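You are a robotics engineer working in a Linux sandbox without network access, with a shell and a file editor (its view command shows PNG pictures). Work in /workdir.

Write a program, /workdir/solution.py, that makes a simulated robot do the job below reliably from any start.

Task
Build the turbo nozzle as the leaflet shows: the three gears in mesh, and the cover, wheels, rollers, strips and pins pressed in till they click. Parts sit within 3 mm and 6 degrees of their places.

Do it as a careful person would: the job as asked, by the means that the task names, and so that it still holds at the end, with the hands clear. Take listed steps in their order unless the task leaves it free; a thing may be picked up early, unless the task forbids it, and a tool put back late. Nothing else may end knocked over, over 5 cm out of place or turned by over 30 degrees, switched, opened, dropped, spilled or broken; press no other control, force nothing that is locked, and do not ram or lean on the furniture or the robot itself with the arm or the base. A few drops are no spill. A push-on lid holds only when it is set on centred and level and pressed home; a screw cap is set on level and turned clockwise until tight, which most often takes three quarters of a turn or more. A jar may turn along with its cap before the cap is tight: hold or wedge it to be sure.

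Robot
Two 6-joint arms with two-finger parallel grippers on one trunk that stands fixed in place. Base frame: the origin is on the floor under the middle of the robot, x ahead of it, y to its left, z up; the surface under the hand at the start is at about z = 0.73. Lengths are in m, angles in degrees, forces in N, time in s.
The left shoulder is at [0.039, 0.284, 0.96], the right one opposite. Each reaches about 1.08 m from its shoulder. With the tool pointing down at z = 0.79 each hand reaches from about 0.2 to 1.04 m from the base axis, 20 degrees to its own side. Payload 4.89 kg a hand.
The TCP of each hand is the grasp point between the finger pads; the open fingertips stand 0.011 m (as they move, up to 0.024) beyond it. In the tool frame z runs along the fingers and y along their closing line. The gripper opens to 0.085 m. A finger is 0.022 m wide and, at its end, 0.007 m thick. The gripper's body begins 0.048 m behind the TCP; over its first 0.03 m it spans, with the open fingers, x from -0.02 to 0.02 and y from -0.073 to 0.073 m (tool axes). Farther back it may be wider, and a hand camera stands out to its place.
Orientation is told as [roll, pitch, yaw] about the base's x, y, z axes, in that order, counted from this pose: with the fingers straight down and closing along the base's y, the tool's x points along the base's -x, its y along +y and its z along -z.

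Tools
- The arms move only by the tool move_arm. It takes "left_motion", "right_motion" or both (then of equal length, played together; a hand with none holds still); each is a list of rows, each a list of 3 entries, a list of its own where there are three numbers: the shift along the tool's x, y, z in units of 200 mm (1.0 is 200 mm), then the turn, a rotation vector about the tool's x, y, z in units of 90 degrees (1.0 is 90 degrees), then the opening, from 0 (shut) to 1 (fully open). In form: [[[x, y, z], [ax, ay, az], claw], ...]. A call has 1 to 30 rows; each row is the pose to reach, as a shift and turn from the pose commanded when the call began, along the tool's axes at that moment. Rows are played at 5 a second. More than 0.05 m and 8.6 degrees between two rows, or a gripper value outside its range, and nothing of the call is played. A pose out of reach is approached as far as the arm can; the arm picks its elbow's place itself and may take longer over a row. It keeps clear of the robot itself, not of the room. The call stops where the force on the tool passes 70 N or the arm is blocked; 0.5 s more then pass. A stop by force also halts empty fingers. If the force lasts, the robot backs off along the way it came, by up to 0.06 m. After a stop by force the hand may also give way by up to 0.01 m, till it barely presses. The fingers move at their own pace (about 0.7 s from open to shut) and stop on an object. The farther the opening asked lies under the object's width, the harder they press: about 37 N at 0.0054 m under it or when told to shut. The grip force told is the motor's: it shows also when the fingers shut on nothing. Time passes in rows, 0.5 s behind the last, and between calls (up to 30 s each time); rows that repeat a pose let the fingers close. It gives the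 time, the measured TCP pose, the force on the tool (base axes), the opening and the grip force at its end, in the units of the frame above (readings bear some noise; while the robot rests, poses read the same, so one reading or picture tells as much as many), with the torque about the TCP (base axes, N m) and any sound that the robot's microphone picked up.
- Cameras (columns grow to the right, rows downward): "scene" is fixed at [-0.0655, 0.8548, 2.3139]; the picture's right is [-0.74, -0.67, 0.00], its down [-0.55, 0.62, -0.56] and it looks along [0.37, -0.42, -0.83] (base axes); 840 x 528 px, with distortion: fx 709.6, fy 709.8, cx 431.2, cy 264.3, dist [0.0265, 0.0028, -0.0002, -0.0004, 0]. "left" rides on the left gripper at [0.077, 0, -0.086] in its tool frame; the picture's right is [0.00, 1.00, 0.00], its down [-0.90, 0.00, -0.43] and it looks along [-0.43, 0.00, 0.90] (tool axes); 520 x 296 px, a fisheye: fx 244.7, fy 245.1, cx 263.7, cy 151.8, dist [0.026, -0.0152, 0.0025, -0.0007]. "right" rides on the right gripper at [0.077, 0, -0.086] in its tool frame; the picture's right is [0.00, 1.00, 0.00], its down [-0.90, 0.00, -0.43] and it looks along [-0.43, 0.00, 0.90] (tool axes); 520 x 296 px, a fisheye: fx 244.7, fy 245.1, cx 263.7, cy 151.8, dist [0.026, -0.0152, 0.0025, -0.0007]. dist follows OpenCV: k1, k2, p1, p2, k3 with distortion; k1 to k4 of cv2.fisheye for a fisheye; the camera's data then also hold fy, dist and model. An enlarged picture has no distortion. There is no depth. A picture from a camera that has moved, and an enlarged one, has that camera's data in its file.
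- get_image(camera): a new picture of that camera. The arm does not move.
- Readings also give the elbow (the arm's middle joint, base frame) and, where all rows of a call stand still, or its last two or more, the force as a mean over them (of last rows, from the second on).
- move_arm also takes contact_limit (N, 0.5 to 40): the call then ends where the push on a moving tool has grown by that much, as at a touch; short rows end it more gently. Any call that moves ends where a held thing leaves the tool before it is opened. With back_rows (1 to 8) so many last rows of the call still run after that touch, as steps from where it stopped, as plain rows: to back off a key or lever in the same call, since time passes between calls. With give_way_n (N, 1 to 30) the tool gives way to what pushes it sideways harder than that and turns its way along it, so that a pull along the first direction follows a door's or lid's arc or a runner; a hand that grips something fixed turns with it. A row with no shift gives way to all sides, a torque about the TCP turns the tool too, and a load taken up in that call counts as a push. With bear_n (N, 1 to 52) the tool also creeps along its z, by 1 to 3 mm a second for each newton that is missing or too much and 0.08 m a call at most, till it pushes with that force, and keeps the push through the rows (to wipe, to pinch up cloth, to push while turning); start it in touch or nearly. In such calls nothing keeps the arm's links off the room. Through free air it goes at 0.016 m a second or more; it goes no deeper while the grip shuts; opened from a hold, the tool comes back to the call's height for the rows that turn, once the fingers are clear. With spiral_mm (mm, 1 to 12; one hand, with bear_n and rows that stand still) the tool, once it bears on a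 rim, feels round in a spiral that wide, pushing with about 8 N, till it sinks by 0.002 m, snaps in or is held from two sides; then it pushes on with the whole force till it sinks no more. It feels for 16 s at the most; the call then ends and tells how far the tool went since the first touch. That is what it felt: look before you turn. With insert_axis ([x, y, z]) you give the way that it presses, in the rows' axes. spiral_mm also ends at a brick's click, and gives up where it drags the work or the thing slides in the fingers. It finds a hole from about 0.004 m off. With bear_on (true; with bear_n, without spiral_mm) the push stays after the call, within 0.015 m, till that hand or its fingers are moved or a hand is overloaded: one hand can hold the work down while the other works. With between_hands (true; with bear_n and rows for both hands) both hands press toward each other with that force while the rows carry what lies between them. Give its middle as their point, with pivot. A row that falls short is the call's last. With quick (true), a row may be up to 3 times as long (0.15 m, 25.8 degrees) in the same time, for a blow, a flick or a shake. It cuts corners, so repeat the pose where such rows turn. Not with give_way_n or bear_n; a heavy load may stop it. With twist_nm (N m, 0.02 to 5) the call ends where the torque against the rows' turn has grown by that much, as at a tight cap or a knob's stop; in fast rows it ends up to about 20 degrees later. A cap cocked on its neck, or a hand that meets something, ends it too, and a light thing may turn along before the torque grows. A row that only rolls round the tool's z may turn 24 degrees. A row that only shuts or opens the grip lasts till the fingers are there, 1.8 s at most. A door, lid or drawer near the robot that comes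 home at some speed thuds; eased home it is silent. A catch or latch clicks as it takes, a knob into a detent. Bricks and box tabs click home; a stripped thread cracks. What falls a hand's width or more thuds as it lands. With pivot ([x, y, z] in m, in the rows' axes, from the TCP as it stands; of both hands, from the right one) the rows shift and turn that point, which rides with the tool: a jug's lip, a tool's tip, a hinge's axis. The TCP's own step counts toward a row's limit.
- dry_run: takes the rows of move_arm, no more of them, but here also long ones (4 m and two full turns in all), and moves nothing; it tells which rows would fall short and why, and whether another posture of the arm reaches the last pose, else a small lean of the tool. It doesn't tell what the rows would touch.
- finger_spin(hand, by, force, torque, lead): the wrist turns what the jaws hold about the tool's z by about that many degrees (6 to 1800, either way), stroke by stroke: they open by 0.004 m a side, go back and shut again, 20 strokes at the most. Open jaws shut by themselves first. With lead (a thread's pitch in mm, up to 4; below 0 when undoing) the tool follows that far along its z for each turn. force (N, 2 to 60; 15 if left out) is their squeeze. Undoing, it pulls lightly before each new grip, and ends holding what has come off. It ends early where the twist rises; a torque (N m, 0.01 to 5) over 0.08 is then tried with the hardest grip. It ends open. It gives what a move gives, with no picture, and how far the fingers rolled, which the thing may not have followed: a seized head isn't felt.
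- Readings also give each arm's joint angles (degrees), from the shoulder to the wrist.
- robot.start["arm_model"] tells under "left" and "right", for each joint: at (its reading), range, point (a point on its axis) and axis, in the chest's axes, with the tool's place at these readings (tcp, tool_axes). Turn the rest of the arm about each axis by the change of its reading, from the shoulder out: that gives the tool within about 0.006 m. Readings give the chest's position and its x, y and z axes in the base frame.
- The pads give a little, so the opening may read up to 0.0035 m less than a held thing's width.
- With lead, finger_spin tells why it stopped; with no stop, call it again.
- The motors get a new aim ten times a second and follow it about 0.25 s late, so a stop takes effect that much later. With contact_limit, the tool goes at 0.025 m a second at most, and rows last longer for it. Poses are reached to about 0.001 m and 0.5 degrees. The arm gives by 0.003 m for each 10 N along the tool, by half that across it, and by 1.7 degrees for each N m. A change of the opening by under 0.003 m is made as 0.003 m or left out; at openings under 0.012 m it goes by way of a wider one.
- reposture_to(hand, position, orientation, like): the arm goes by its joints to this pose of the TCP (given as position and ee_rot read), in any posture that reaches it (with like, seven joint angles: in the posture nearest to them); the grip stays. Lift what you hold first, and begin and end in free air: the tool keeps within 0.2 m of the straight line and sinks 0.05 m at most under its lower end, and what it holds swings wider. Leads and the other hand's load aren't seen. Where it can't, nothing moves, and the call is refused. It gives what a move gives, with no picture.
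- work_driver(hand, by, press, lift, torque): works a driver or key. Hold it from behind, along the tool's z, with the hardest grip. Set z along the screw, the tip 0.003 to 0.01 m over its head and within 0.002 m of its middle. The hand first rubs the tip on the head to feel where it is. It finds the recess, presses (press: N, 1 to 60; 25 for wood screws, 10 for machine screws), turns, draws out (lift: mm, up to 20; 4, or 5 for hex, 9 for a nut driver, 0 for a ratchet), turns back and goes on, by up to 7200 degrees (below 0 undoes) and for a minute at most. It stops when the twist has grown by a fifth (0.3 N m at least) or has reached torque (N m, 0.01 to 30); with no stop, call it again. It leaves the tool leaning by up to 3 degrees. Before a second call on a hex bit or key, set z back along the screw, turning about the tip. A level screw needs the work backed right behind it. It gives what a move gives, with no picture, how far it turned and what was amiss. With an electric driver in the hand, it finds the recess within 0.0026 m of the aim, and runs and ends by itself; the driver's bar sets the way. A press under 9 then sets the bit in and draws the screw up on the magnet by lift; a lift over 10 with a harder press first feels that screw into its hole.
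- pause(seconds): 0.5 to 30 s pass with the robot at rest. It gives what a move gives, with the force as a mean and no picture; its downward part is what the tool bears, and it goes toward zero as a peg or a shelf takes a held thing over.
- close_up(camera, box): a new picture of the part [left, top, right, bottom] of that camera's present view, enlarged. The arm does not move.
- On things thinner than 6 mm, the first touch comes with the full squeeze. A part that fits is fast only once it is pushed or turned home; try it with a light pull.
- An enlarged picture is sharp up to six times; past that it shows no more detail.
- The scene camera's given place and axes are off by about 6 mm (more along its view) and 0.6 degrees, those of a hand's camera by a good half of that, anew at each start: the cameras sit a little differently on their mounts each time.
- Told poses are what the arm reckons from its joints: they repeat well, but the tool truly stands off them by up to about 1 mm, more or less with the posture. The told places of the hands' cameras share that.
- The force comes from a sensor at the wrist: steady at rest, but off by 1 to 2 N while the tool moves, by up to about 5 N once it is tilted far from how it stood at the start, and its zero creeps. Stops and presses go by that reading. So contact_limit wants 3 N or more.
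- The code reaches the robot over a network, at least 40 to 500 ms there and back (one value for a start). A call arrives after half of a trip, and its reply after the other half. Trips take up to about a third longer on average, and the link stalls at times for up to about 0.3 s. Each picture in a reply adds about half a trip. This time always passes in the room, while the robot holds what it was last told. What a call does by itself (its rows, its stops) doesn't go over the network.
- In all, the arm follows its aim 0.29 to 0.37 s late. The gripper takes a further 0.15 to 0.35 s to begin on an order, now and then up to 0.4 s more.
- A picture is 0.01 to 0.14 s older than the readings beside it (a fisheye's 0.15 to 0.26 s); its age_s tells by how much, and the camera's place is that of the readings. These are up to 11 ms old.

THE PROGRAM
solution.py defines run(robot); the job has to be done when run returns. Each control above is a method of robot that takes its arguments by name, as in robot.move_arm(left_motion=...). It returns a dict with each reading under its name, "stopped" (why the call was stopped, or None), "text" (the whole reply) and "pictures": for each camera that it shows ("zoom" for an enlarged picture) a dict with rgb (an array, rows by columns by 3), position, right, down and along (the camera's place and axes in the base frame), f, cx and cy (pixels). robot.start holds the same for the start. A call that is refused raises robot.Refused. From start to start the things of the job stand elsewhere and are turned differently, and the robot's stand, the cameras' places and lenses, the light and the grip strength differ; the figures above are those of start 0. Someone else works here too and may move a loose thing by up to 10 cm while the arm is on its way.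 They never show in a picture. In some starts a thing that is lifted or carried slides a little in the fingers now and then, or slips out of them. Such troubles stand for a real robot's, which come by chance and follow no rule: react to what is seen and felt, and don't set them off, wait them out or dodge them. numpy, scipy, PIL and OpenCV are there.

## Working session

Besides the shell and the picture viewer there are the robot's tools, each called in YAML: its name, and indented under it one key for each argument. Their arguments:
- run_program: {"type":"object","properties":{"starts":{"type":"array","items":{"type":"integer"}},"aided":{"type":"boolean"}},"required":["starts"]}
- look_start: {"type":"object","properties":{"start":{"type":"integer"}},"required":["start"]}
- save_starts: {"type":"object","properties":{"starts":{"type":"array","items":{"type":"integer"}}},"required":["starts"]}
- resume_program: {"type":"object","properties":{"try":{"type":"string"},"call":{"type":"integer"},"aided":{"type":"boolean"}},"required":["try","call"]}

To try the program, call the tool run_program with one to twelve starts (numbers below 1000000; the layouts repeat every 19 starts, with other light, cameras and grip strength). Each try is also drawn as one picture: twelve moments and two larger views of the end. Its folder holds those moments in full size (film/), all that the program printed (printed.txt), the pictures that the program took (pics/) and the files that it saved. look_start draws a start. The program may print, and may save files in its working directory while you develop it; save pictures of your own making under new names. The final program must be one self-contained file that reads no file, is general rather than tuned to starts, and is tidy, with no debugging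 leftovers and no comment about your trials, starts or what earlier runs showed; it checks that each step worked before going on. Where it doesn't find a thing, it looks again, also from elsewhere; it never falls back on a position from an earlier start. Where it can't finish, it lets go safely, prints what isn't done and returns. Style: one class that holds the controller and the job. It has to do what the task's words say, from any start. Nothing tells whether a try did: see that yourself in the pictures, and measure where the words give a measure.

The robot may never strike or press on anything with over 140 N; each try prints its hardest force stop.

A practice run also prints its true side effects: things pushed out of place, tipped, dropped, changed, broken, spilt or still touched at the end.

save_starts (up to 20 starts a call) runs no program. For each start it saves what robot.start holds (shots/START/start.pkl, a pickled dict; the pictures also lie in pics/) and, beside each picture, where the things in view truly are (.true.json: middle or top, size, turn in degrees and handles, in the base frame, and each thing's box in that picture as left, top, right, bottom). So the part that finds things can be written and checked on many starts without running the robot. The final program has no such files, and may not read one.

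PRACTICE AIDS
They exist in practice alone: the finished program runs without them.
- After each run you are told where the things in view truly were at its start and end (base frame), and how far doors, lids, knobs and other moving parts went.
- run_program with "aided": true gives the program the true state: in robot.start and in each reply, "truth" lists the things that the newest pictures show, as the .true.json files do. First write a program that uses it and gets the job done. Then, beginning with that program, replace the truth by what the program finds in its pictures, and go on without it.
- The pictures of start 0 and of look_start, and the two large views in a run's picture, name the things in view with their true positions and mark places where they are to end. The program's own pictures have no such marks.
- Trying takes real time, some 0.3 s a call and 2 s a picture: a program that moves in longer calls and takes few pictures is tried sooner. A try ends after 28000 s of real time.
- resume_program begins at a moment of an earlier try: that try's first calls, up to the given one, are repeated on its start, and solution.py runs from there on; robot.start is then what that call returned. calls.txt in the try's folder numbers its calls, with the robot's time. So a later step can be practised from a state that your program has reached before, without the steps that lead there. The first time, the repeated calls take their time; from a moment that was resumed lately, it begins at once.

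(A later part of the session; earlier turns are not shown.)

```bash
cd /workdir; cat dev/g_ctl.py
```

```text
# ---------------------------------------------------------------- the controller and the job

SAFE_LEVEL, WORK_AREA = 66.0, (620, 0, 742)
PUSHES = (24, 32, 40)
PROBES = [(0, 0), (0, 1.3), (0, -1.3), (1.3, 0), (-1.3, 0), (0, 2.6), (0, -2.6)]
WIGGLE = [(0, 1.4), (0, 1.4), (0, -1.4), (0, -1.4), (1.4, 0), (1.4, 0), (-1.4, 0), (-1.4, 0), (0, 0), (0, 0), (0, 0)]
SURVEY = [(200, 130), (200, 400), (-70, 400), (-70, 130)]
WIDER_SURVEY = [(190, 265), (20, 265), (300, 380), (-200, 110), (-200, 380), (60, 520)]
RIVALS = {'bearing block': 'idler gear', 'idler gear': 'bearing block', 'bristle strip': 'wheel', 'wheel': 'bristle strip'}


class NozzleBuilder:
    """Builds the turbo nozzle. Poses are kept in the housing's frame, which each arm finds with its own camera."""

    def __init__(self, robot):
        self.robot, self.state = robot, robot.start
        chest = 1000 * np.array(robot.start['chest position'])
        self.arms = []
        for name, side in (('left', 1), ('right', -1)):
            lens = robot.start['pictures'][name]
            arm = Record(name=name, side=side, base=chest + 1000 * np.array(robot.start['arm_model'][name]['point'][0]),
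                         lens=Record(f=lens['f'], centre=np.array([lens['cx'], lens['cy']]), size=lens['rgb'].shape[1::-1]),
                         frame=shift(WORK_AREA), fix=np.eye(4), grey=np.zeros(2), opening=FULL_OPENING, held=None,
                         parked=False, idle_force=0.0, calm=1)
            arm.mount, arm.ordered = inverse(self.tool(arm)) @ self.told_camera(arm, lens), self.tool(arm)
            self.arms.append(arm)
        self.leaflet = leaflet_solid((-300, 300))
        self.loose, self.built, self.leads, self.failed = [], [], [], []
        self.clicked = False

    # ------------------------------------------------------------ moving

    def tool(self, arm):
        R = Rotation.from_euler('xyz', self.state[arm.name + '_ee_rot'], degrees=True).as_matrix() @ DOWN
        return inverse(arm.frame) @ pose(R, 1000 * np.array(self.state[arm.name + '_position']))

    def width(self, arm):
        return 1000 * self.state[arm.name + '_gripper_width']

    def force(self, arm):
        return np.array(self.state.get(arm.name + '_mean force', self.state[arm.name + '_contact_force']))

    def play(self, arm, poses, **options):
        """Move through poses; False if something stopped the arm."""
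        for first in range(0, len(poses), 28):
            back, part = inverse(arm.ordered), poses[first:first + 28]
            rows = [[((back @ T)[:3, 3] / 200).tolist(), (rotvec(back @ T) / 90).tolist(), arm.opening / FULL_OPENING]
                    for T in part]
            try:
                self.state = self.robot.move_arm(**{arm.name + '_motion': rows}, **options)
            except self.robot.Refused as error:
                self.log('REFUSED', error)  #dbg
                return False
            self.log_move(arm, part[-1], options)  #dbg
            self.clicked |= bool(re.search('heard.*(snap|click)', self.state['text']))
            self.track(arm, part[-1], bool(self.state['stopped']) or 'bear_n' in options)
            if self.state['stopped']:
                return False
        return True

    def track(self, arm, goal, touched):
        """Rows count from the pose last commanded. That is unknown after a touch; later the readings, which scatter
        round it, are averaged."""
        miss = difference(goal, self.tool(arm))
        arm.calm = 0 if touched else 1 if np.abs(miss).max() > 1.5 else min(arm.calm + 1, 4)
        arm.ordered = nudged(goal, miss / max(arm.calm, 1))

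    def glide(self, arm, goal, step=10.0, **options):
        """A straight move in rows of at most so many mm."""
        return self.play(arm, line_of_poses(self.tool(arm), goal, step, 4.0), **options)

    def descend(self, arm, goal, step, limit):
        """Go by feel from above a pose to it, and take out the sideways error on the first few mm."""
        over = shift(0, 0, max(self.tool(arm)[2, 3] - goal[2, 3] - step, 0)) @ goal
        poses = line_of_poses(self.tool(arm), over, 1.5 * step, 4.0) + line_of_poses(over, goal, step)
        return self.play(arm, poses, contact_limit=limit)

    def bear(self, arm, newtons, offsets=[(0, 0)] * 3, **options):
        """Push straight down with a force, which stays on afterward, while the tool passes some sideways offsets."""
        poses = [shift(*offset, 0) @ arm.ordered for offset in offsets for _ in range(2)]
        return self.play(arm, poses, bear_n=float(np.clip(newtons + arm.idle_force, 1, 52)),
                         insert_axis=(-arm.ordered[2, :3]).tolist(), **options)

    def set_jaws(self, arm, opening):
        arm.opening = float(np.clip(opening, 0, FULL_OPENING))
        self.play(arm, [arm.ordered] * 2)

    def raised(self, arm, T):
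        """A tool pose, lifted if need be so that the hand and its load pass over everything on the table."""
        points = hand_corners(round(max(arm.opening, arm.held.width if arm.held else 0)))
        if arm.held:
            points = np.vstack([points, carry(inverse(arm.held.grip), arm.held.kind.model.corners)])
        return shift(0, 0, max(0.0, SAFE_LEVEL - carry(T, points)[:, 2].min())) @ T

    def route(self, arm, start, goal):
        """Closely spaced poses that lead from over one pose to over another, clear of the leaflet."""
        first, last = (posture(arm, arm.frame @ T).angles for T in (start, goal))
        ends = [self.raised(arm, T)[:3, 3] for T in (start, goal)]
        options = []
        for limit, rise in ((np.inf, 0), (150, 0), (60, 0), (150, 100), (0, 60)):
            stops = np.array([ends[0]] + [(min(end[0], limit), end[1], end[2] + rise) for end in ends] + [ends[1]])
            covered = np.r_[0, np.cumsum(np.linalg.norm(np.diff(stops, axis=0), axis=1) + 1e-3)]
            path = []
            for t in np.linspace(0, 1, int(max(np.abs(last - first).sum() / 1.2, covered[-1] / 6)) + 3):
                R = arm.frame[:3, :3].T @ tool_rotation(first + t * (last - first))
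                path.append(self.raised(arm, pose(R, [np.interp(t * covered[-1], covered, c) for c in stops.T])))
            room = room_to_spare(arm, np.array(path), self.leaflet)
            if arm.held:
                load = placed_points(np.array(path) @ inverse(arm.held.grip), arm.held.kind.model.corners[::4])
                room = np.minimum(room, depth_outside(self.leaflet, load).min(-1) - 5)
            if room.min() >= min(0, room[0], room[-1]) - 1:
                return path
            options.append((room.min(), path))
        return max(options, key=lambda option: option[0])[1]

    def travel(self, arm, goal):
        """Go up, across and, by feel, down to a pose."""
        for other in self.arms:
            if other is not arm and not other.parked:
                self.park(other)
        arm.parked = False
        return self.cross(arm, goal)

    def cross(self, arm, goal):
        start = self.tool(arm)
        path = self.route(arm, start, goal)
        rise = eased([start] + line_of_poses(start, path[0], 1.0), 25) if path[0][2, 3] > start[2, 3] + 2 else []
        if not self.play(arm, rise + eased(path) + [path[-1]]):
            return False
        if path[-1][2, 3] > goal[2, 3] + 1 and not self.glide(arm, goal, 5.0, contact_limit=6):
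            return False
        arm.idle_force = self.force(arm)[2]
        return True

    def park(self, arm):
        self.cross(arm, inverse(arm.frame) @ pose(DOWN, (430, arm.side * 480, 1080)))
        arm.parked = True

    # ------------------------------------------------------------ looking

    @staticmethod
    def told_camera(arm, picture):
        u, _, vt = np.linalg.svd(np.array([picture['right'], picture['down'], picture['along']], float).T)
        return inverse(arm.frame) @ pose(u @ vt, 1000 * np.array(picture['position']))

    def shoot(self, arm, target, radius):
        """An enlarged picture of what lies within a radius of a point."""
        tool = self.tool(arm)
        q = carry(inverse(tool @ arm.mount), np.array(target, float))
        half = np.clip(arm.lens.f * np.arctan(radius / np.linalg.norm(q)), 43, min(arm.lens.size) / 2 - 1)
        middle = arm.lens.centre + arm.lens.f * unit(q[:2]) * np.arctan2(np.hypot(*q[:2]), q[2])
        middle = np.clip(middle, half, np.array(arm.lens.size) - half)
        box_ = [int(v) for v in np.r_[middle - half, middle + half]]
        picture = self.robot.close_up(camera=arm.name, box=box_)['pictures']['zoom']
        opening = round(arm.held.width if arm.held else self.width(arm))
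        hand = screen(pad_solids(opening) + linkage_solids(opening)[:4])
        axes = (tool @ arm.fix @ inverse(tool) @ self.told_camera(arm, picture))[:3, :3]
        camera = pose(axes, (tool @ arm.mount)[:3, 3])
        view = make_view(picture['rgb'], picture['f'], (picture['cx'], picture['cy']), camera, [(hand, tool, 0.5)])
        view.tool, view.opening = tool, self.width(arm)
        self.log_view(arm, view)  #dbg
        return view

    def painted(self, arm, view, sought, inside):
        """Mark in a view the paints of whatever is not the leaflet, the hand, a built-in part or, unless its inside
        is searched, the housing."""
        view.screens += [(thing.kind.model, thing.T, 0.0) for thing in self.built] + [(HOUSING, np.eye(4), 0.0)]
        view.sought, pixels = sought, small_pixels(view)
        sheet = hidden(screen([self.leaflet]), on_level(view, pixels[1::3, 1::3], TABLE_LEVEL).reshape(-1, 3), view.camera[:3, 3])
        blocked = cv2.resize(sheet.reshape(pixels[1::3, 1::3].shape[:2]).astype(np.uint8), pixels.shape[1::-1],
                             interpolation=cv2.INTER_NEAREST)
        for model, T, _ in view.screens[:-1] if inside else view.screens:
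            blocked |= stencil(view, model.solids, T)
        return paint_view(view, arm.grey, grown(blocked, 2) > 0)

    def viewpoints(self, arm, target, distance, slants, offsets=(0,), headings=(0, -30, 30)):
        """Tool poses, side by side, from which the camera sees a point; empty if the arm can't get there."""
        for heading in headings:
            for slant in slants:
                R = spin(Z, arm.side * heading) @ spin(Y, 12 - slant) @ DOWN
                T = pose(R, np.array(target) - distance * R @ spin(Y, -12) @ Z - R @ arm.mount[:3, 3])
                poses = np.array([self.raised(arm, T @ shift(0, offset, 0)) for offset in offsets])
                if room_to_spare(arm, poses, self.leaflet).min() > 0:
                    return list(poses)
        return []

    def look(self, arm, target, distance, radius, slants, **options):
        views = []
        for T in self.viewpoints(arm, target, distance, slants, **options):
            self.travel(arm, T)
            views.append(self.shoot(arm, target, radius))
        return views

    def calibrate(self, arm):
        """Find how the camera truly sits on the hand, from pictures of the fingertips."""
        for spot in ((-20, 400), (60, 300), (120, 400)):
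            for T in self.viewpoints(arm, (spot[0], arm.side * spot[1], 0), 440, (0, 10, 20, 30)):
                self.travel(arm, T)
            views = []
            for opening, radius in ((25, 34), (50, 45), (85, 62)):
                self.set_jaws(arm, opening)
                view = self.shoot(arm, self.tool(arm)[:3, 3], radius)
                view.camera = inverse(view.tool) @ view.camera
                view.screens = [(screen(linkage_solids(opening)), np.eye(4), 0.0)]
                views.append(view)
            T, share = camera_offset(views)
            self.log('pads', arm.name, difference(np.eye(4), T), share)  #dbg
            if share > 0.55:
                arm.fix, arm.mount = inverse(T), inverse(T) @ arm.mount
                return True
        return False

    def find_housing(self, arm):
        """Set the arm's frame on the housing and learn the board's grey."""
        for spot in ((30, 0, 0), (30, 200, 0), (30, -200, 0), (-100, 0, 0), (160, 0, 0)):
            for top in self.look(arm, spot, 470, 260, (0, 10, 20)):
                fingers = grown(stencil(top, top.screens[0][0].solids, top.tool), 3) > 0
                fits = [refine(HOUSING, slide(HOUSING, T, top, 25), [top], (5, 3, 2, 1), (10, 10, 3, 0.3, 0.3, 10))
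                        for T in dark_tray(top, fingers, 0.0)]
                rough = max(fits, key=lambda fit: fit.share, default=None)
                if rough is None or rough.share < 0.35:
                    continue
                views = self.look(arm, carry(rough.T, np.array([20.0, 0, 20])), 260, 100, (10, 20, 30), offsets=(-60, 60))
                fit = refine(HOUSING, rough.T, views + [top], (3, 2, 1, 0.6, 0.4))
                self.log('housing', arm.name, difference(np.eye(4), arm.frame @ fit.T), fit.share)  #dbg
                if views and fit.share > 0.4:
                    T = pose(spin(Z, rotvec(fit.T)[2]), fit.T[:3, 3])
                    floor = carry(inverse(T), on_level(top, small_pixels(top), T[2, 3]))
                    bare = on_board(floor, -8) & ((np.abs(floor[..., 1]) > 160) | (floor[..., 0] > 115)) & ~fingers
                    arm.grey = np.median(tints(top)[bare], 0)[:2]
                    arm.frame, arm.ordered = arm.frame @ T, inverse(T) @ arm.ordered
                    return True
        return False

    def scan(self, arm, spot, sought=None, inside=False):
        """Look for loose parts around a spot; inside tells whether to search the housing too."""
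        for view in self.look(arm, (*spot, 0), 460, 178, (0, 10, 20, 30, 40) if spot[0] < 100 else (15, 25, 35, 45)):
            end = leaflet_end(view, arm.grey, arm.side) if (spot[0], abs(spot[1])) == SURVEY[0] and not sought else None
            if end is not None:
                self.leaflet = leaflet_solid(sorted((end, end - arm.side * LEAFLET_WIDTH)))
            found = search(self.painted(arm, view, sought, inside), [kind for kind in KINDS.values() if self.missing(kind)])
            self.log('scan', np.array(spot), [(t.kind.name, t.T[:3, 3].round().tolist(), round(float(t.score), 2)) for t in found if sought in (None, t.kind)], 'pic', self.n)  #dbg
            self.note(found)

    def note(self, findings):
        """Merge findings into the list of loose parts; of two in one place the better stays."""
        kept = []
        for thing in sorted(self.loose + findings, key=lambda thing: -thing.score - thing.close):
            if not any(overlap(thing, other) and not (thing.close and other.close) for other in kept):
                kept.append(thing)
        self.loose = kept

    def missing(self, kind):
        return len(kind.places) - sum(thing.kind is kind for thing in self.built)

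    def wanted(self, kind):
        """The likeliest loose parts of a kind, as many as are still to be built in."""
        alike = [thing for thing in self.loose if thing.kind is kind]
        return sorted(alike, key=lambda thing: -thing.score - thing.close)[:self.missing(kind)]
< truncated lines 262-363 >
...iled=self.failed)
        for arm in [self.arm_for(spot)] + [self.arm_for(-spot)] * int(abs(spot[1]) < 200):
            plan = plan_transfer(arm, kind, source, target, 13)
            if plan:
                plan.final = True
                return plan
        return None

    def plan_aside(self, thing, place=None):
        """How to take a part to a spot where it can be taken anew, at best one from which it gets to its place."""
        kind, placed, arm = thing.kind, self.scene(thing), self.arm_for(thing.T[:3, 3])
        source, best = site_of(look_alikes(kind, thing.T), placed, self.leaflet, True, failed=self.failed), None
        for side in (arm.side, -arm.side):
            for spot in free_spots(self.scene(), self.leaflet, thing.T[:3, 3], side):
                target = set_down_site(kind, spot, placed, self.leaflet, side)
                plan = plan_transfer(arm, kind, source, target, best.cost - 1.5 if best else 40)
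                if plan and place is not None:
                    before, thing.T = thing.T, plan.put.part
                    plan.cost += 0 if self.plan_straight(thing, place) else 12
                    thing.T = before
                if plan and (best is None or plan.cost < best.cost):
                    best = plan
                if best and best.cost < 12:
                    return best
        return best

    # ------------------------------------------------------------ handling

    def pick(self, arm, thing, plan):
        """Take a part as planned, after a last look at it from just before the grip."""
        kind = thing.kind
        arm.opening = plan.take.opening
        if not self.travel(arm, plan.take.tool @ shift(0, 0, -HOVER)):
            self.failed.append(plan.take.tool)
            return False
        view = self.shoot(arm, carry(plan.take.part, kind.middle), min(kind.radius + 15, 75))
        view.screens.append((HOUSING, np.eye(4), 0.0))
        fit = relocate(kind.model, plan.take.part, [view], belief((1.2, 1.2, 0.5, 1.5, 1.5, 2.0)), (2, 4, 9))
        self.log('before grip', difference(plan.take.part, fit.T), fit.share, fit.total)  #dbg
        self.log_fit(view, [(kind.model, fit.T)], 'pregrip')  #dbg
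        if fit.share < 0.48:
            return False
        goal = fit.T @ plan.grip
        way = line_of_poses(goal @ shift(0, 0, 4 - HOVER), goal, 3.5)
        if not self.play(arm, way + [goal], contact_limit=5) and np.linalg.norm(difference(goal, self.tool(arm))[:3]) > 1.5:
            self.failed.append(plan.take.tool)
            self.glide(arm, goal @ shift(0, 0, -HOVER))
            return False
        self.set_jaws(arm, 0)
        self.log('gripped', plan.width, self.width(arm), self.state[arm.name + '_grasp_force'], self.force(arm), difference(goal, self.tool(arm)))  #dbg
        miss = inverse(goal) @ self.tool(arm)
        grip = plan.grip @ shift(miss[0, 3], 0, miss[2, 3]) @ turn(Y, rotvec(miss)[1])
        arm.held = Record(kind=kind, grip=grip, width=plan.width, taken=goal)
        if not self.holding(arm):
            self.failed.append(plan.take.tool)
            self.let_go(arm, plan.take.opening)
            return False
        self.forget(thing)
        self.glide(arm, shift(0, 0, 18) @ self.tool(arm), 5.0)
        return self.holding(arm) and self.see_held(arm, self.shoot_held(arm)) is not None

    def holding(self, arm):
        return arm.held is not None and -4.0 < self.width(arm) - arm.held.width < 2.0

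    def let_go(self, arm, opening):
        arm.opening, arm.held, tool = opening, None, arm.ordered
        self.play(arm, [tool] * 2 + [tool @ shift(0, 0, -back * HOVER) for back in (0.06, 0.2, 0.45, 0.75, 1)])

    def shoot_held(self, arm):
        kind = arm.held.kind
        return self.shoot(arm, carry(self.tool(arm) @ inverse(arm.held.grip), kind.middle), min(kind.radius + 15, 75))

    def see_held(self, arm, view):
        """Measure how the part sits between the fingers, where it slides mostly downward, and return its pose;
        None if it doesn't show there."""
        held, closing = arm.held, view.tool[:3, 1]
        across = unit(np.cross(closing, Z))
        axes = np.c_[across, closing, np.cross(across, closing)]
        model, expected = held.kind.model, view.tool @ inverse(held.grip)
        fit = relocate(model, expected, [view], belief((0.6, 0.4, 1.5, 1, 1.5, 1), axes), (1.5,))
        if fit.share < 0.75:
            turns = [angle * closing for angle in (-28, -14, 14, 28)]
            slipped = relocate(model, expected, [view], belief((1.5, 0.4, 4, 1, 8, 1), axes), (4, 12), turns)
            if slipped.share > fit.share + 0.04: self.log('   slip?', np.kron(np.eye(2), axes).T @ difference(expected, slipped.T), slipped.share, 'vs', fit.share)  #dbg
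            fit = slipped if slipped.share > fit.share + 0.13 else fit
        self.log('in hand', np.kron(np.eye(2), axes).T @ difference(expected, fit.T), fit.share, fit.total, 'pic', self.n)  #dbg
        if fit.share < 0.38:
            self.log_fit(view, [(held.kind.model, fit.T)], 'lost')  #dbg
            return None
        held.grip = inverse(fit.T) @ view.tool
        return fit.T

    def housing_in(self, views, kind, T):
        """Where the housing shows around a part: it can shift in its fences, and the arm's reckoning is a little off."""
        for view in views:
            view.screens += [(kind.model, T, 1.0), (FENCES, np.eye(4), 0.0)]
            view.screens += [(thing.kind.model, thing.T, -0.9) for thing in self.built]
        fit = relocate(TRAY, np.eye(4), views, belief((2, 2, 0.6, 0.1, 0.1, 0.3)), (2, 5))
        self.log('housing here', difference(shift(T[:3, 3]), fit.T @ shift(T[:3, 3])), fit.share, fit.total)  #dbg
        return fit.T

    def aim(self, arm, plan):
        """From over its place, the tool's pose that seats the held part; None if the hold won't do."""
        kind = arm.held.kind
        view = self.shoot(arm, carry(plan.put.part, kind.middle) + 0.5 * HOVER * Z, np.clip(kind.radius + 25, 50, 90))
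        seen = self.see_held(arm, view)
        if seen is None:
            return None
        frame = self.housing_in([view], kind, seen)
        self.log_fit(view, [(TRAY, frame), (kind.model, seen)], 'align')  #dbg
        goal = rolled_like(kind, plan.put.part, seen) @ arm.held.grip
        if not clear_at(arm, plan.site, goal, arm.held.width):
            self.log('NOT CLEAR with this hold')  #dbg
            return None
        return frame @ goal

    def lower(self, arm, goal, feel):
        """Lower the held part toward its place, if need be feeling round for it; True if it has gone in."""
        def height():
            return self.tool(arm)[2, 3] - goal[2, 3]

        kind = arm.held.kind
        self.clicked = False
        self.log_touch(arm, None, goal)  #dbg
        if self.descend(arm, shift(kind.sidestep, 0, kind.entered + 4) @ goal, 2.0, 5):
            self.descend(arm, shift(0, 0, -2) @ goal, 1.5, 5)
        self.log_touch(arm, 'touch', goal)  #dbg
        if height() > kind.entered and self.holding(arm):
            self.bear(arm, 9, **({'spiral_mm': 4} if feel else {}))
            self.log_touch(arm, '   felt' if feel else '   leaned', goal)  #dbg
        if height() > kind.entered and self.holding(arm) and not (feel or self.clicked):
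            self.bear(arm, 6, WIGGLE)
            self.log_touch(arm, '   wiggled', goal)  #dbg
        astray = np.linalg.norm(self.tool(arm)[:2, 3] - goal[:2, 3]) > 5
        return self.holding(arm) and (self.clicked or height() < kind.entered and not astray)

    def push_home(self, arm):
        """Push ever harder till the click is heard."""
        for newtons in PUSHES:
            if not self.clicked:
                self.bear(arm, newtons)
                self.log_touch(arm, '   push %d' % newtons)  #dbg
        return self.clicked

    def ease(self, arm):
        """Take the push off the part."""
        if self.force(arm)[2] - arm.idle_force > 4:
            self.bear(arm, 1)
            self.log_touch(arm, '   eased')  #dbg

    def sits(self, arm, kind, target):
        """Whether pictures show a part in its place. If they don't, it is noted as lying loose there."""
        middle = carry(target, kind.middle)
        for closely in (False, True):
            views = self.look_closely(arm, kind, middle) if closely else [self.shoot(arm, middle, np.clip(kind.radius + 25, 50, 90))]
            if not views:
                break
            frame = self.housing_in(views, kind, target)
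            for view in views:
                view.screens.append((TRAY, frame, -0.5))
            fit = relocate(kind.model, frame @ target, views, belief((0.7, 0.7, 3, 3, 3, 2)), (2, 6))
            off = misplacement(kind, frame @ target, fit.T)
            self.log('seated', difference(frame @ target, fit.T), fit.share, fit.total, 'off', off, 'clicked' if self.clicked else '', 'pic', self.n)  #dbg
            self.log_fit(views[-1], [(kind.model, fit.T)], 'seated')  #dbg
            if self.clicked: return True  #dbg
            if fit.share > 0.6 and off < 2.5:
                return True
        self.note([Record(kind=kind, T=inverse(frame) @ fit.T, score=2.0, close=True)])
        return False

    def insert(self, arm, plan):
        """Build in the held part, trying a little to each side if it doesn't go in at once."""
        kind = arm.held.kind
        if self.travel(arm, shift(0, 0, HOVER) @ plan.put.tool):
            for attempt, offset in enumerate(PROBES):
                goal = self.aim(arm, plan) if self.holding(arm) else None
                if goal is None:
                    return False
                feel = kind.name == 'lock pin' or attempt > 4
                seated = self.lower(arm, shift(*offset, 0) @ goal, feel) and (not kind.clicks or self.push_home(arm))
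                self.ease(arm)
                if not seated:
                    self.glide(arm, shift(0, 0, goal[2, 3] + HOVER - self.tool(arm)[2, 3]) @ self.tool(arm), 4.0)
                    self.log_touch(arm, '   lifted')  #dbg
                if seated or not self.holding(arm):
                    self.let_go(arm, plan.put.opening)
                    return self.sits(arm, kind, plan.put.part)  #dbg
                    return self.clicked or self.sits(arm, kind, plan.put.part)
        self.failed.append(plan.put.tool)
        return False

    def set_down(self, arm, target, opening):
        """Put the held part down in a pose."""
        kind = arm.held.kind
        if not (self.travel(arm, shift(0, 0, 14) @ target @ arm.held.grip) and self.holding(arm)):
            return
        view = self.shoot_held(arm)
        seen = self.see_held(arm, view)
        target = target if seen is None else rolled_like(kind, target, seen)
        self.log_fit(view, [(kind.model, target if seen is None else seen)], 'setdown')  #dbg
        self.descend(arm, shift(0, 0, -4) @ target @ arm.held.grip, 1.5, 3)
        self.log('touch', difference(target @ arm.held.grip, self.tool(arm)), self.force(arm) - arm.idle_force * Z)  #dbg
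        self.let_go(arm, opening)
        self.note([Record(kind=kind, T=target, score=2.0, close=True)])

    def free_hand(self, arm):
        """Lay aside a part that can't go where it should, or note where it left the fingers."""
        self.set_jaws(arm, 0)
        if self.holding(arm):
            held = arm.held
            R = (held.taken @ inverse(held.grip))[:3, :3]
            targets = [resting_pose(held.kind, R, spot) for spot in free_spots(self.scene(), self.leaflet, held.taken[:3, 3], arm.side)]
            target = max(targets, key=lambda T: min(room_to_spare(arm, (T @ held.grip)[None], self.leaflet)[0], 10))
            self.log('LAY ASIDE', target[:3, 3])  #dbg
            self.set_down(arm, target, min(held.width + 10, FULL_OPENING))
        if arm.held:
            self.log('LOST', arm.held.kind.name, self.tool(arm)[:3, 3], self.width(arm))  #dbg
            self.leads.append(self.tool(arm)[:2, 3])
            self.let_go(arm, min(arm.held.width + 10, FULL_OPENING))

    def transfer(self, thing, plan):
        """Carry out a plan; True if it has built the part in."""
        arm, done = plan.arm, False
        self.log_plan(plan)  #dbg
        if self.pick(arm, thing, plan):
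            if plan.final:
                done = self.insert(arm, plan)
            else:
                self.set_down(arm, plan.put.part, plan.put.opening)
        if arm.held:
            self.free_hand(arm)
        return done

    # ------------------------------------------------------------ the job

    def make_room(self, thing):
        """Move away a neighbour that keeps the fingers from a part."""
        others = [other for other in self.in_the_way() if other is not thing and gap_between(other, thing) < 25]
        for other in sorted(others, key=lambda other: gap_between(other, thing)):
            other = self.inspect(self.arm_for(other.T[:3, 3]), other)
            plan = other and self.plan_aside(other)
            if plan:
                self.transfer(other, plan)
                return True
        return False

    def build_in(self, kind, place):
        for attempt in range(10):
            thing = self.find(kind)
            if thing is None:
                return False
            plan = self.plan_straight(thing, place) or self.plan_aside(thing, place)
            if plan is None:
                self.log('plan NONE')  #dbg
                thing.score = LIKELY
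                self.make_room(thing)
            elif self.transfer(thing, plan):
                return True
        return False

    def prepare(self):
        """Each arm checks its camera, finds the housing and looks over its side of the table."""
        for arm in self.arms[::-1]:
            if not (self.calibrate(arm) and self.find_housing(arm)):
                return False
            for x, y in SURVEY:
                self.scan(arm, (x, arm.side * y))
        return True

    def run(self):
        steps = [(kind, place) for kind in KINDS.values() for place in kind.places]
        steps = self.pick_steps(steps)  #dbg
        if self.prepare():
            for kind, place in steps[len(self.built):]:
                self.checkpoint(kind)  #dbg
                if not self.build_in(kind, place):
                    break
                self.built.append(Record(kind=kind, T=place))
                self.failed, self.leads = [], []
                self.loose = [thing for thing in self.loose if self.missing(thing.kind)]
        self.checkpoint(None)  #dbg
        for arm in self.arms:
            if not arm.parked:
                self.park(arm)
        missing = [kind.name for kind, _ in steps[len(self.built):]]
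        print('Not built in: ' + ', '.join(missing) + '.' if missing else 'The turbo nozzle is built.')


def run(robot):
    cv2.setNumThreads(1)
    Debug(robot).run(); return  #dbg
    NozzleBuilder(robot).run()
```

```bash
cd /workdir; sed -n 258,368p dev/g_ctl.py
```

```text
    def wanted(self, kind):
        """The likeliest loose parts of a kind, as many as are still to be built in."""
        alike = [thing for thing in self.loose if thing.kind is kind]
        return sorted(alike, key=lambda thing: -thing.score - thing.close)[:self.missing(kind)]

    def find(self, kind):
        """A loose part of a kind, closely seen. If it isn't where it was, it is sought nearby, all over the table and
        in the housing, and then once more with close looks from another side."""
        for slants in ((12, 22, 32), (36, 28, 0)):
            spots = [(x, side * y) for x, y in SURVEY for side in (1, -1)] + [(20, 0)]
            spots += [(x, side * y) for x, y in WIDER_SURVEY for side in (1, -1)]
            dismissed = []
            while self.wanted(kind) or self.leads or spots:
                if self.leads or not self.wanted(kind):
                    spot = self.leads.pop() if self.leads else spots.pop(0)
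                    self.scan(self.arm_for(spot), spot, kind, in_housing(spot, 25))
                    continue
                guess = self.wanted(kind)[0]
                self.forget(guess)
                if any(overlap(guess, other) for other in dismissed):
                    continue
                thing = self.inspect(self.arm_for(guess.T[:3, 3]), guess, slants)
                if thing and thing.kind is kind:
                    return thing
                dismissed.append(guess)
                if guess.close or guess.score > SURE:
                    self.leads.append(guess.T[:2, 3])
        return None

    def forget(self, thing):
        self.loose = [other for other in self.loose if other is not thing]

    def arm_for(self, point):
        return self.arms[0] if point[1] > 0 else self.arms[1]

    def look_closely(self, arm, kind, middle, slants=(12, 22, 32)):
        distance = 200 + 1.2 * max(0, kind.radius - 30)
        return self.look(arm, middle, distance, max(60, kind.radius + 25), slants, offsets=(-0.27 * distance, 0.27 * distance))

    def inspect(self, arm, thing, slants=(12, 22, 32)):
        """Look closely from two sides where a part is thought to be; what is truly there takes its place in the list."""
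        kind, middle = thing.kind, carry(thing.T, thing.kind.middle)
        views = [self.painted(arm, view, kind, in_housing(middle)) for view in self.look_closely(arm, kind, middle, slants)]
        self.forget(thing)
        if not views:
            return None
        found = self.recognise(thing, views)
        self.log('inspect', kind.name, '->', found.kind.name, found.T[:3, 3], found.T[2, :3], found.score, found.share, found.paint, found.gap, 'pic', self.n)  #dbg
        self.log_fit(views[0], [(found.kind.model, found.T)], 'inspect')  #dbg
        if found.score < LIKELY:
            return None
        if found.kind.name in ('sole', 'cover') and found.T[2, 2] > 0.8:
            found.T = self.right_way_round(arm, found)
        for other in [other for other in self.in_the_way() if not other.close and gap_between(other, found) < 30]:
            if all(in_picture(view, project(view, carry(other.T, other.kind.middle)), 40) for view in views):
                beside = self.recognise(other, views)
                self.log('   beside', other.kind.name, '->', beside.kind.name, beside.T[:3, 3], beside.score)  #dbg
                if beside.score > LIKELY + 0.15 and not overlap(beside, found):
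                    self.forget(other)
                    self.note([beside])
        self.note([found])
        return found

    def recognise(self, thing, views):
        """What shows in some views where a part is thought to be: that part or one that looks much like it."""
        kind, pixel = thing.kind, project(views[0], carry(thing.T, thing.kind.middle))
        found = best_of([identify(kind, views, pixel, 12 + kind.radius / 6), fitted(kind, thing.T, views)])
        if found.score < SURE and kind.name in RIVALS and self.missing(KINDS[RIVALS[kind.name]]):
            for view in views:
                view.sought = KINDS[RIVALS[kind.name]]
            found = best_of([found, identify(views[0].sought, views, pixel, 15)])
        return found

    def right_way_round(self, arm, thing):
        """The long sides of the sole, and of the clear cover, differ only in their walls, which show from aslant."""
        kind, poses = thing.kind, [thing.T, thing.T @ turn(Z, 180)]
        middle, heading = carry(thing.T, kind.middle), np.degrees(np.arctan2(thing.T[1, 0], thing.T[0, 0]))
        if kind.name == 'sole':
            views = self.look(arm, middle, 220, 80, (30, 38, 46), headings=(arm.side * ((heading + 90) % 180 - 90),))
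            signs = [refine(kind.model, T, views, (2, 1.2, 0.7), (1,) * 6).even_share for T in poses]
        else:
            headings = [arm.side * (heading % 180 - back) for back in sorted((90, 270, -90), key=lambda back: abs(heading % 180 - back))]
            views = self.look(arm, middle, 220, 70, (12, 0, 24, 36), offsets=(-95, 95), headings=headings)
            signs = [wall_shown(views, T) for T in poses]
        self.log('way round', np.array(signs))  #dbg
        return poses[np.argmax(signs)]

    def in_the_way(self):
        """The loose parts to reckon with: the likeliest of each kind, and whatever else showed clearly."""
        likeliest = [thing for kind in KINDS.values() for thing in self.wanted(kind)]
        return [thing for thing in self.loose if thing.score > SURE or any(thing is other for other in likeliest)]

    # ------------------------------------------------------------ planning

    def scene(self, without=None):
        """Everything that the hand has to keep clear of."""
        placed = [(HOUSING.solids, np.eye(4), 0.0), (HOLDERS.solids, np.eye(4), 0.2)]
        placed += [(thing.kind.model.solids, thing.T, thing.kind.fringe) for thing in self.built]
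        return placed + [(thing.kind.model.solids, thing.T, thing.kind.fringe + (0.3 if thing.close else 1.5))
                         for thing in self.in_the_way() if thing is not without]

    def plan_straight(self, thing, place):
        """How to take a part straight to its place: with the arm on its side or, near the middle, with the other."""
        kind, placed, spot = thing.kind, self.scene(thing), thing.T[:3, 3]
        source = site_of(look_alikes(kind, thing.T), placed, self.leaflet, True, failed=self.failed)
        target = site_of(look_alikes(kind, place), placed, self.leaflet, False, failed=self.failed)
        for arm in [self.arm_for(spot)] + [self.arm_for(-spot)] * int(abs(spot[1]) < 200):
            plan = plan_transfer(arm, kind, source, target, 13)
            if plan:
                plan.final = True
                return plan
```

```bash
cd /workdir; cat dev/e_find.py
```

```text
# ---------------------------------------------------------------- finding parts by their paint
# A paint is a range of log(red / green) and log(blue / green), both counted from the board's grey,
# and a range of log brightness counted from the bare surface nearby.

PAINTS = {'red': ((0.62, 9), (-0.35, 0.3), (-9, 9)), 'orange': ((0.42, 0.8), (-9, -0.38), (-9, 9)),
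          'yellow': ((0.0, 0.36), (-9, -0.7), (-9, 9)), 'blue': ((-9, -0.32), (0.38, 9), (-9, 9)),
          'glass': ((-0.45, -0.16), (0.05, 0.34), (-0.6, 9)), 'black': ((-0.11, 0.06), (-0.02, 0.17), (-9, -0.62)),
          'grey': ((-0.11, -0.01), (0.05, 0.16), (-0.62, 9)), 'pale': ((-0.08, 0.07), (-0.09, 0.07), (-0.3, 9))}
WOOD = np.array([0.17, -0.29, -0.15])
SHRINK = 2
SURE, LIKELY = 0.95, 0.62


def tints(view):
    """Log red / green, log blue / green and log green of a picture, at reduced size."""
    small = cv2.resize(view.rgb.astype(np.float32), None, fx=1 / SHRINK, fy=1 / SHRINK, interpolation=cv2.INTER_AREA)
    red, green, blue = cv2.split(np.log(cv2.GaussianBlur(small, (0, 0), 0.8) + 1))
    return np.dstack([red - green, blue - green, green])


def small_pixels(view):
    rows, columns = np.indices(np.array(view.rgb.shape[:2]) // SHRINK)
    return (np.dstack([columns, rows]) + 0.5) * SHRINK - 0.5


def on_board(points, margin=0.0):
    return (points[..., 0] > BOARD_X[0] - margin) & (points[..., 0] < BOARD_X[1] + margin) & \
        (np.abs(points[..., 1]) < BOARD_Y[1] + margin)


def in_housing(point, margin=0.0):
    return -55 - margin < point[0] < 97 + margin and abs(point[1]) < 139 + margin


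def level_at(points):
    return np.where(on_board(points), BOARD_LEVEL, TABLE_LEVEL)


def pixels_per_mm(view, point):
    return view.f / max((point - view.camera[:3, 3]) @ view.camera[:3, 2], 1.0)


def stencil(view, solids, T, corner=(0, 0), cell=SHRINK, size=None):
    """The area that placed solids cover in the view, on a grid of cells that starts at a corner."""
    mask = np.zeros(np.array(view.rgb.shape[:2]) // SHRINK if size is None else size[::-1], np.uint8)
    for solid in solids:
        pixels = np.clip((project(view, carry(T, solid.corners)) - corner + 0.5) / cell - 0.5, -4000, 4000)
        cv2.fillConvexPoly(mask, cv2.convexHull(np.rint(pixels * 8).astype(np.int32)), 1, cv2.LINE_8, 3)
    return mask


def grown(mask, cells):
    return cv2.dilate(mask.astype(np.uint8), cv2.getStructuringElement(cv2.MORPH_ELLIPSE, (2 * int(cells) + 1,) * 2))


def backdrop(light, bare, size):
    """The brightness of a bare surface around each pixel, leaving out what stands out from it."""
    small = [cv2.resize(a.astype(np.float32), None, fx=0.25, fy=0.25, interpolation=cv2.INTER_NEAREST) for a in (light, bare)]
    level = usual = np.median(light[bare]) if bare.mean() > 0.01 else np.percentile(light, 80)
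    for spread in (0.3, 0.12, 0.08):
        weight = small[1] / (1 + ((small[0] - level) / spread) ** 4)
        total, count = (cv2.GaussianBlur(a, (0, 0), size / 4) for a in (weight * small[0], weight))
        level = (total + 0.003 * usual) / (count + 0.003)
    return cv2.resize(level, light.shape[::-1])


def outlined(light, area, reach):
    """The parts of an evenly coloured area that lie between sharp edges: a white thing may be no brighter than the board."""
    slope = np.hypot(*(cv2.Sobel(light, cv2.CV_32F, *d, scale=0.125) for d in ((1, 0), (0, 1))))
    inner = grown(~area, 2) == 0
    sharp = inner & (slope > max(0.025, 4 * np.median(slope[inner]) if inner.any() else 0))
    return area & (grown(grown(sharp, reach) == 0, reach) == 0)


def paint_view(view, grey, blocked):
    """Add to a view a mask for each paint; blocked marks the pixels that show known things."""
    tint = tints(view) - np.r_[grey, 0].astype(np.float32)
    pixels = small_pixels(view)
    scale = pixels_per_mm(view, on_level(view, np.array(view.rgb.shape[1::-1]) / 2, 0)) / SHRINK
    over_board = on_board(on_level(view, pixels, BOARD_LEVEL), 1.5)
    over_table = ~over_board & ~on_board(on_level(view, pixels, TABLE_LEVEL), 1.5)
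    board = (np.abs(tint[..., :2]).max(-1) < 0.06) & over_board & ~blocked
    wood = (np.abs(tint[..., :2] - WOOD[:2]).max(-1) < 0.1) & over_table & ~blocked
    light = tint[..., 2].copy()
    tint[..., 2] -= np.where(over_board, backdrop(tint[..., 2], board, 16 * scale),
                             backdrop(tint[..., 2], wood, 16 * scale) - WOOD[2])
    view.paints = {name: cv2.inRange(tint, *(tuple(float(v) for v in ends) for ends in zip(*ranges))) > 0
                   for name, ranges in PAINTS.items()}
    plain = over_table & (np.abs(tint[..., :2] + (0, 0.02)).max(-1) < 0.1)
    view.paints['pale'] &= over_board
    view.paints['white'] = (view.paints['pale'] & (tint[..., 2] > 0.1)) | (plain & (tint[..., 2] > -0.55))
    view.paints['whitish'] = view.paints['white'] | outlined(light, view.paints['pale'] & ~blocked, 6 * scale)
    view.paints['black'] |= plain & (tint[..., 2] < -0.3)
    view.blocked, view.scale = blocked, scale
    return view


def by_outline(view, kind):
    """A white part may hardly stand out from the board; where it is sought above all, its outline has to do."""
    return view.sought is kind and kind.paints == ['white']


def paint_of(view, kind):
    return np.any([view.paints[name] for name in kind.paints], 0) & ~view.blocked


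def paint_scores(view, kind, T, shifts):
    """For each shift in the picture: the painted share of the part's area less that of a band around it."""
    cell = max(1.0, kind.radius ** 0.5 / 2.6 * pixels_per_mm(view, T[:3, 3]))
    pixels = project(view, carry(T, kind.model.corners))
    corner = pixels.min(0) - 3 * cell
    size = np.minimum((pixels.max(0) - corner) / cell + 4, 200).astype(int)
    inside = stencil(view, kind.model.solids, T, corner, cell, size)
    if kind.name not in view.maps:
        seen = np.pad(np.dstack([paint_of(view, kind), ~view.blocked]).astype(np.float32), ((1, 1), (1, 1), (0, 0)))
        view.maps[kind.name] = seen
    seen, shares = view.maps[kind.name], []
    for mask in (inside, grown(inside, 2) - inside):
        spots = (np.argwhere(mask)[:, ::-1] + 0.5) * cell + corner - 0.5
        spots = spots[::1 + len(spots) // 150]
        columns, rows = (np.clip(((spots[:, i] + shifts[:, i:i + 1] + 0.5) // SHRINK).astype(int) + 1, 0,
                                 seen.shape[1 - i] - 1) for i in (0, 1))
        painted, counted = seen.reshape(-1, 2)[rows * seen.shape[1] + columns].sum(1).T
        shares.append(painted / np.maximum(counted, 0.6 * len(spots) + 1e-6))
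    return shares[0] - shares[1]


def resting_pose(kind, R, spot):
    """The part, turned by R, standing on the surface under a spot."""
    T = pose(R, spot - R @ kind.middle)
    corners = carry(T, kind.model.corners)
    return shift(0, 0, np.max(level_at(corners) - corners[:, 2])) @ T


def guesses(view, kind, pixel, reach, rotations, count):
    """The best few poses for a part that shows within reach (mm) of a pixel."""
    found = []
    for R in rotations:
        T = resting_pose(kind, R, on_level(view, pixel, 5.0))
        lift = shift(0, 0, 16 if in_housing(on_level(view, pixel, 25.0)) else 0)
        T = lift @ resting_pose(kind, R, on_level(view, pixel, carry(lift @ T, kind.middle)[2]))
        scale = pixels_per_mm(view, T[:3, 3])
        step = max(1.0, kind.radius ** 0.5 / 3 * scale)
        shifts = square_of_shifts(reach * scale, max(2 * step, reach * scale / 6))
        best = shifts[np.argmax(paint_scores(view, kind, T, shifts))]
        shifts = best + square_of_shifts(max(3 * step, reach * scale / 6), step)
        scores = (0.25 if by_outline(view, kind) else 0.6) * paint_scores(view, kind, T, shifts)
        points, tangents = visible_lines(kind.model, T, view)
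        if len(points) > 8:
            every = 1 + len(points) // 120
            pixels, normals = drawn_lines(view, T, points[::every], tangents[::every])
            scores += slide_scores(view, pixels, normals, shifts, max(2.0, min(1.5 * step, 8.0))) / len(pixels)
        middle = carry(T, kind.middle)
        moved = on_level(view, project(view, middle) + shifts[np.argmax(scores)], middle[2])
        found.append((scores.max(), shift(moved - middle) @ T))
    chosen = []
    for _, T in sorted(found, key=lambda item: -item[0]):
        if len(chosen) < count and all(apart(kind, T, other)[1] > 22 for other in chosen):
            chosen.append(T)
    return chosen


def apart(kind, A, B):
    """The distance and the least angle between two poses of a part."""
    turns = [A[:3, :3] @ twin for twin in kind.twins]
    if kind.turned:
        angle = min(angle_between(R[:, 1], B[:3, 1]) for R in turns)
    else:
        angle = min(np.degrees(np.arccos(np.clip((np.sum(R * B[:3, :3]) - 1) / 2, -1, 1))) for R in turns)
    return np.linalg.norm(A[:3, 3] - B[:3, 3]), angle


@lru_cache(maxsize=None)
def resting_rotations(name):
    kind = KINDS[name]
    rotations = []
    for rest in kind.rests:
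        for yaw in np.arange(0, 360, 6 if kind.radius > 80 else 10 if kind.radius > 35 else 15):
            T = pose(spin(Z, yaw) @ rest)
            if all(apart(kind, T, other)[1] > 5.5 for other in rotations):
                rotations.append(T)
    return [T[:3, :3] for T in rotations]


def deepened(kind, T, views):
    """The pose moved along the first view's line of sight to where the last view agrees best."""
    points, tangents = visible_lines(kind.model, T, views[-1])
    if len(views) < 2 or len(points) < 8:
        return T
    ray = unit(T[:3, 3] - views[0].camera[:3, 3])
    steps = np.arange(-24, 16.6, 1.5)
    shifts = project(views[-1], T[:3, 3] + steps[:, None] * ray) - project(views[-1], T[:3, 3])
    shifts = np.rint(shifts).astype(int)
    pixels, normals = drawn_lines(views[-1], T, points, tangents)
    scores = slide_scores(views[-1], pixels, normals, shifts, 5.0) / len(points)
    scores += 0.6 * paint_scores(views[-1], kind, T, shifts) - 0.003 * np.abs(steps)
    return shift(steps[np.argmax(scores)] * ray) @ T


def rated(kind, fit, views):
    """A finding with a score that tells how well its edges and its paint show."""
    still = np.zeros((1, 2), int)
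    shown = np.mean([in_picture(view, project(view, carry(fit.T, kind.model.corners))).mean() for view in views])
    paint = np.mean([paint_scores(view, kind, fit.T, still)[0] for view in views])
    if by_outline(views[0], kind):
        area = stencil(views[0], kind.model.solids, fit.T) > 0
        pale = views[0].paints['pale'][area].sum() / (area.sum() + 1)
        paint = max(paint, 0.45 * min(pale / 0.8, 1) ** 2)
    corners = carry(fit.T, kind.model.corners)
    gap = np.min(corners[:, 2] - np.where(on_board(corners, -2), BOARD_LEVEL, TABLE_LEVEL))
    score = fit.share * (0.7 + 0.3 * shown) + 0.5 * paint - max(0.45 - paint, 0) - 0.04 * max(-gap - 2, 0)
    return Record(kind=kind, T=fit.T, score=score, share=fit.share, paint=paint, gap=gap, close=len(views) > 1)


def fitted(kind, T, views):
    coarse = kind.radius ** 0.5 / 1.6
    slack = (8, 8, 8, 20, 20, 20) if len(views) > 1 else (8, 8, 1.5, 6, 6, 20)
    return rated(kind, refine(kind.model, T, views, (coarse, 0.65 * coarse, 1.2, 0.7), slack), views)


def best_of(findings):
    return max(findings, key=lambda thing: thing.score)


def identify(kind, views, pixel, reach):
    """The best pose for a part of a kind near a pixel of the first view."""
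    starts = guesses(views[0], kind, pixel, reach, resting_rotations(kind.name), 5 if len(views) > 1 else 2)
    if len(views) == 1:
        return best_of(fitted(kind, T, views) for T in starts)
    best = best_of(fitted(kind, T, views) for T in starts[:2] + [deepened(kind, T, views) for T in starts])
    lean = min(15.0, 500 / kind.radius)
    starts = [nudged(best.T, np.r_[0, 0, 0, lean * axis]) for axis in (X, -X, Y, -Y, 0 * Z)]
    starts += [best.T @ shift(0, slip, 0) for slip in (-8, -4, 4, 8) if kind.radius > 35]
    return best_of([best] + [fitted(kind, T, views) for T in starts])


def blobs(view, kind, free):
    """The pixels around which the kind's main paint gathers, the densest first."""
    size = kind.radius / 2.5
    paint = view.paints['whitish' if by_outline(view, kind) else kind.paints[0]]
    density = cv2.GaussianBlur((paint & free).astype(np.float32), (0, 0), size * view.scale)
    span = 2 * int(size * view.scale) + 1
    peaks = np.argwhere((density >= cv2.dilate(density, np.ones((span, span)))) & (density > 1.3 / size))
    return [(peak[::-1] + 0.5) * SHRINK - 0.5 for peak in sorted(peaks, key=lambda peak: -density[tuple(peak)])[:5]]


def footprint(thing):
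    return cv2.convexHull(carry(thing.T, thing.kind.model.corners)[:, :2].astype(np.float32))


def gap_between(first, second):
    """How far two findings lie apart, as seen from above."""
    outlines = [footprint(first), footprint(second)]
    return min(-cv2.pointPolygonTest(outline, corner.tolist(), True)
               for outline, other in (outlines, outlines[::-1]) for corner in other[:, 0])


def overlap(first, second):
    """Whether two findings claim the same room, as seen from above."""
    outlines = [footprint(first), footprint(second)]
    shared = cv2.intersectConvexConvex(*outlines)[0]
    return shared > 0.45 * min(cv2.contourArea(outline) for outline in outlines)


def search(view, kinds):
    """All parts of some kinds that show in a view."""
    found, free = [], ~view.blocked
    for kind in sorted(kinds, key=lambda kind: (kind.paints[0] in ('black', 'white'), -kind.radius)):
        for pixel in blobs(view, kind, free):
            thing = identify(kind, [view], pixel, 6 + kind.radius / 4)
            if thing.score > LIKELY and thing.paint > 0.25:
                found.append(thing)
            if thing.score > SURE:
                free = free & (grown(stencil(view, kind.model.solids, thing.T), 2) == 0)
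    return found


def wall_shown(views, T):
    """How clearly the lower edge of the cover's long wall shows in those views that face it; middling if none does."""
    points, signs = along(1, np.arange(-42.0, 42, 1.5), 26, -16.4), []
    for view in views:
        eye = carry(inverse(T), view.camera[:3, 3])
        if eye[0] > 0.23 * eye[2]:
            offsets, clear = edge_offsets(view, *drawn_lines(view, T, points, Y), max(1.5 * pixels_per_mm(view, T[:3, 3]), 2))
            signs.append(np.mean(clear * np.exp(-0.5 * ((offsets - np.median(offsets)) / 1.5) ** 2)))
    return max(signs, default=0.3)


def leaflet_end(view, grey, side):
    """How far the leaflet reaches to one side, or None if its end doesn't show."""
    ys = side * np.arange(100.0, 330, 3)
    points = np.stack([along(1, ys, LEAFLET_FOOT + LEAFLET_SLOPE * h, TABLE_LEVEL + h) for h in (12, 30, 50, 70)])
    pixels = project(view, points)
    tint = cv2.remap(tints(view), ((pixels + 0.5) / SHRINK - 0.5).astype(np.float32), None, cv2.INTER_LINEAR)
    votes = np.where(tint[..., 1] - grey[1] > 0.6 * WOOD[1], 1, -1) * in_picture(view, pixels)
    tally = np.cumsum(votes.sum(0))
    end = np.argmax(tally)
    return ys[end] if min(tally[end], tally[end] - tally[-1]) > 10 else None


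def dark_tray(view, blocked, height):
    """Rough poses for the housing: the largest dark patch in a view from above."""
    light = tints(view)[..., 2]
    dark = (light < np.percentile(light[~blocked], 70) - 0.6) & ~blocked
    dark = cv2.morphologyEx(dark.astype(np.uint8), cv2.MORPH_CLOSE, np.ones((5, 5)))
    dark = cv2.morphologyEx(dark, cv2.MORPH_OPEN, np.ones((21, 21)))
    count, labels, stats, _ = cv2.connectedComponentsWithStats(dark)
    if count < 2:
        return []
    spots = on_level(view, small_pixels(view)[labels == 1 + np.argmax(stats[1:, 4])], height + 10)[:, :2]
    middle, (length, width), yaw = cv2.minAreaRect(spots.astype(np.float32))
    yaw = (yaw + 90 * (length > width) + 90) % 180 - 90
    return [pose(spin(Z, yaw + off), (*middle, height)) @ shift(-21, 0, 0) for off in (0, -4, 4, -8, 8)]
```

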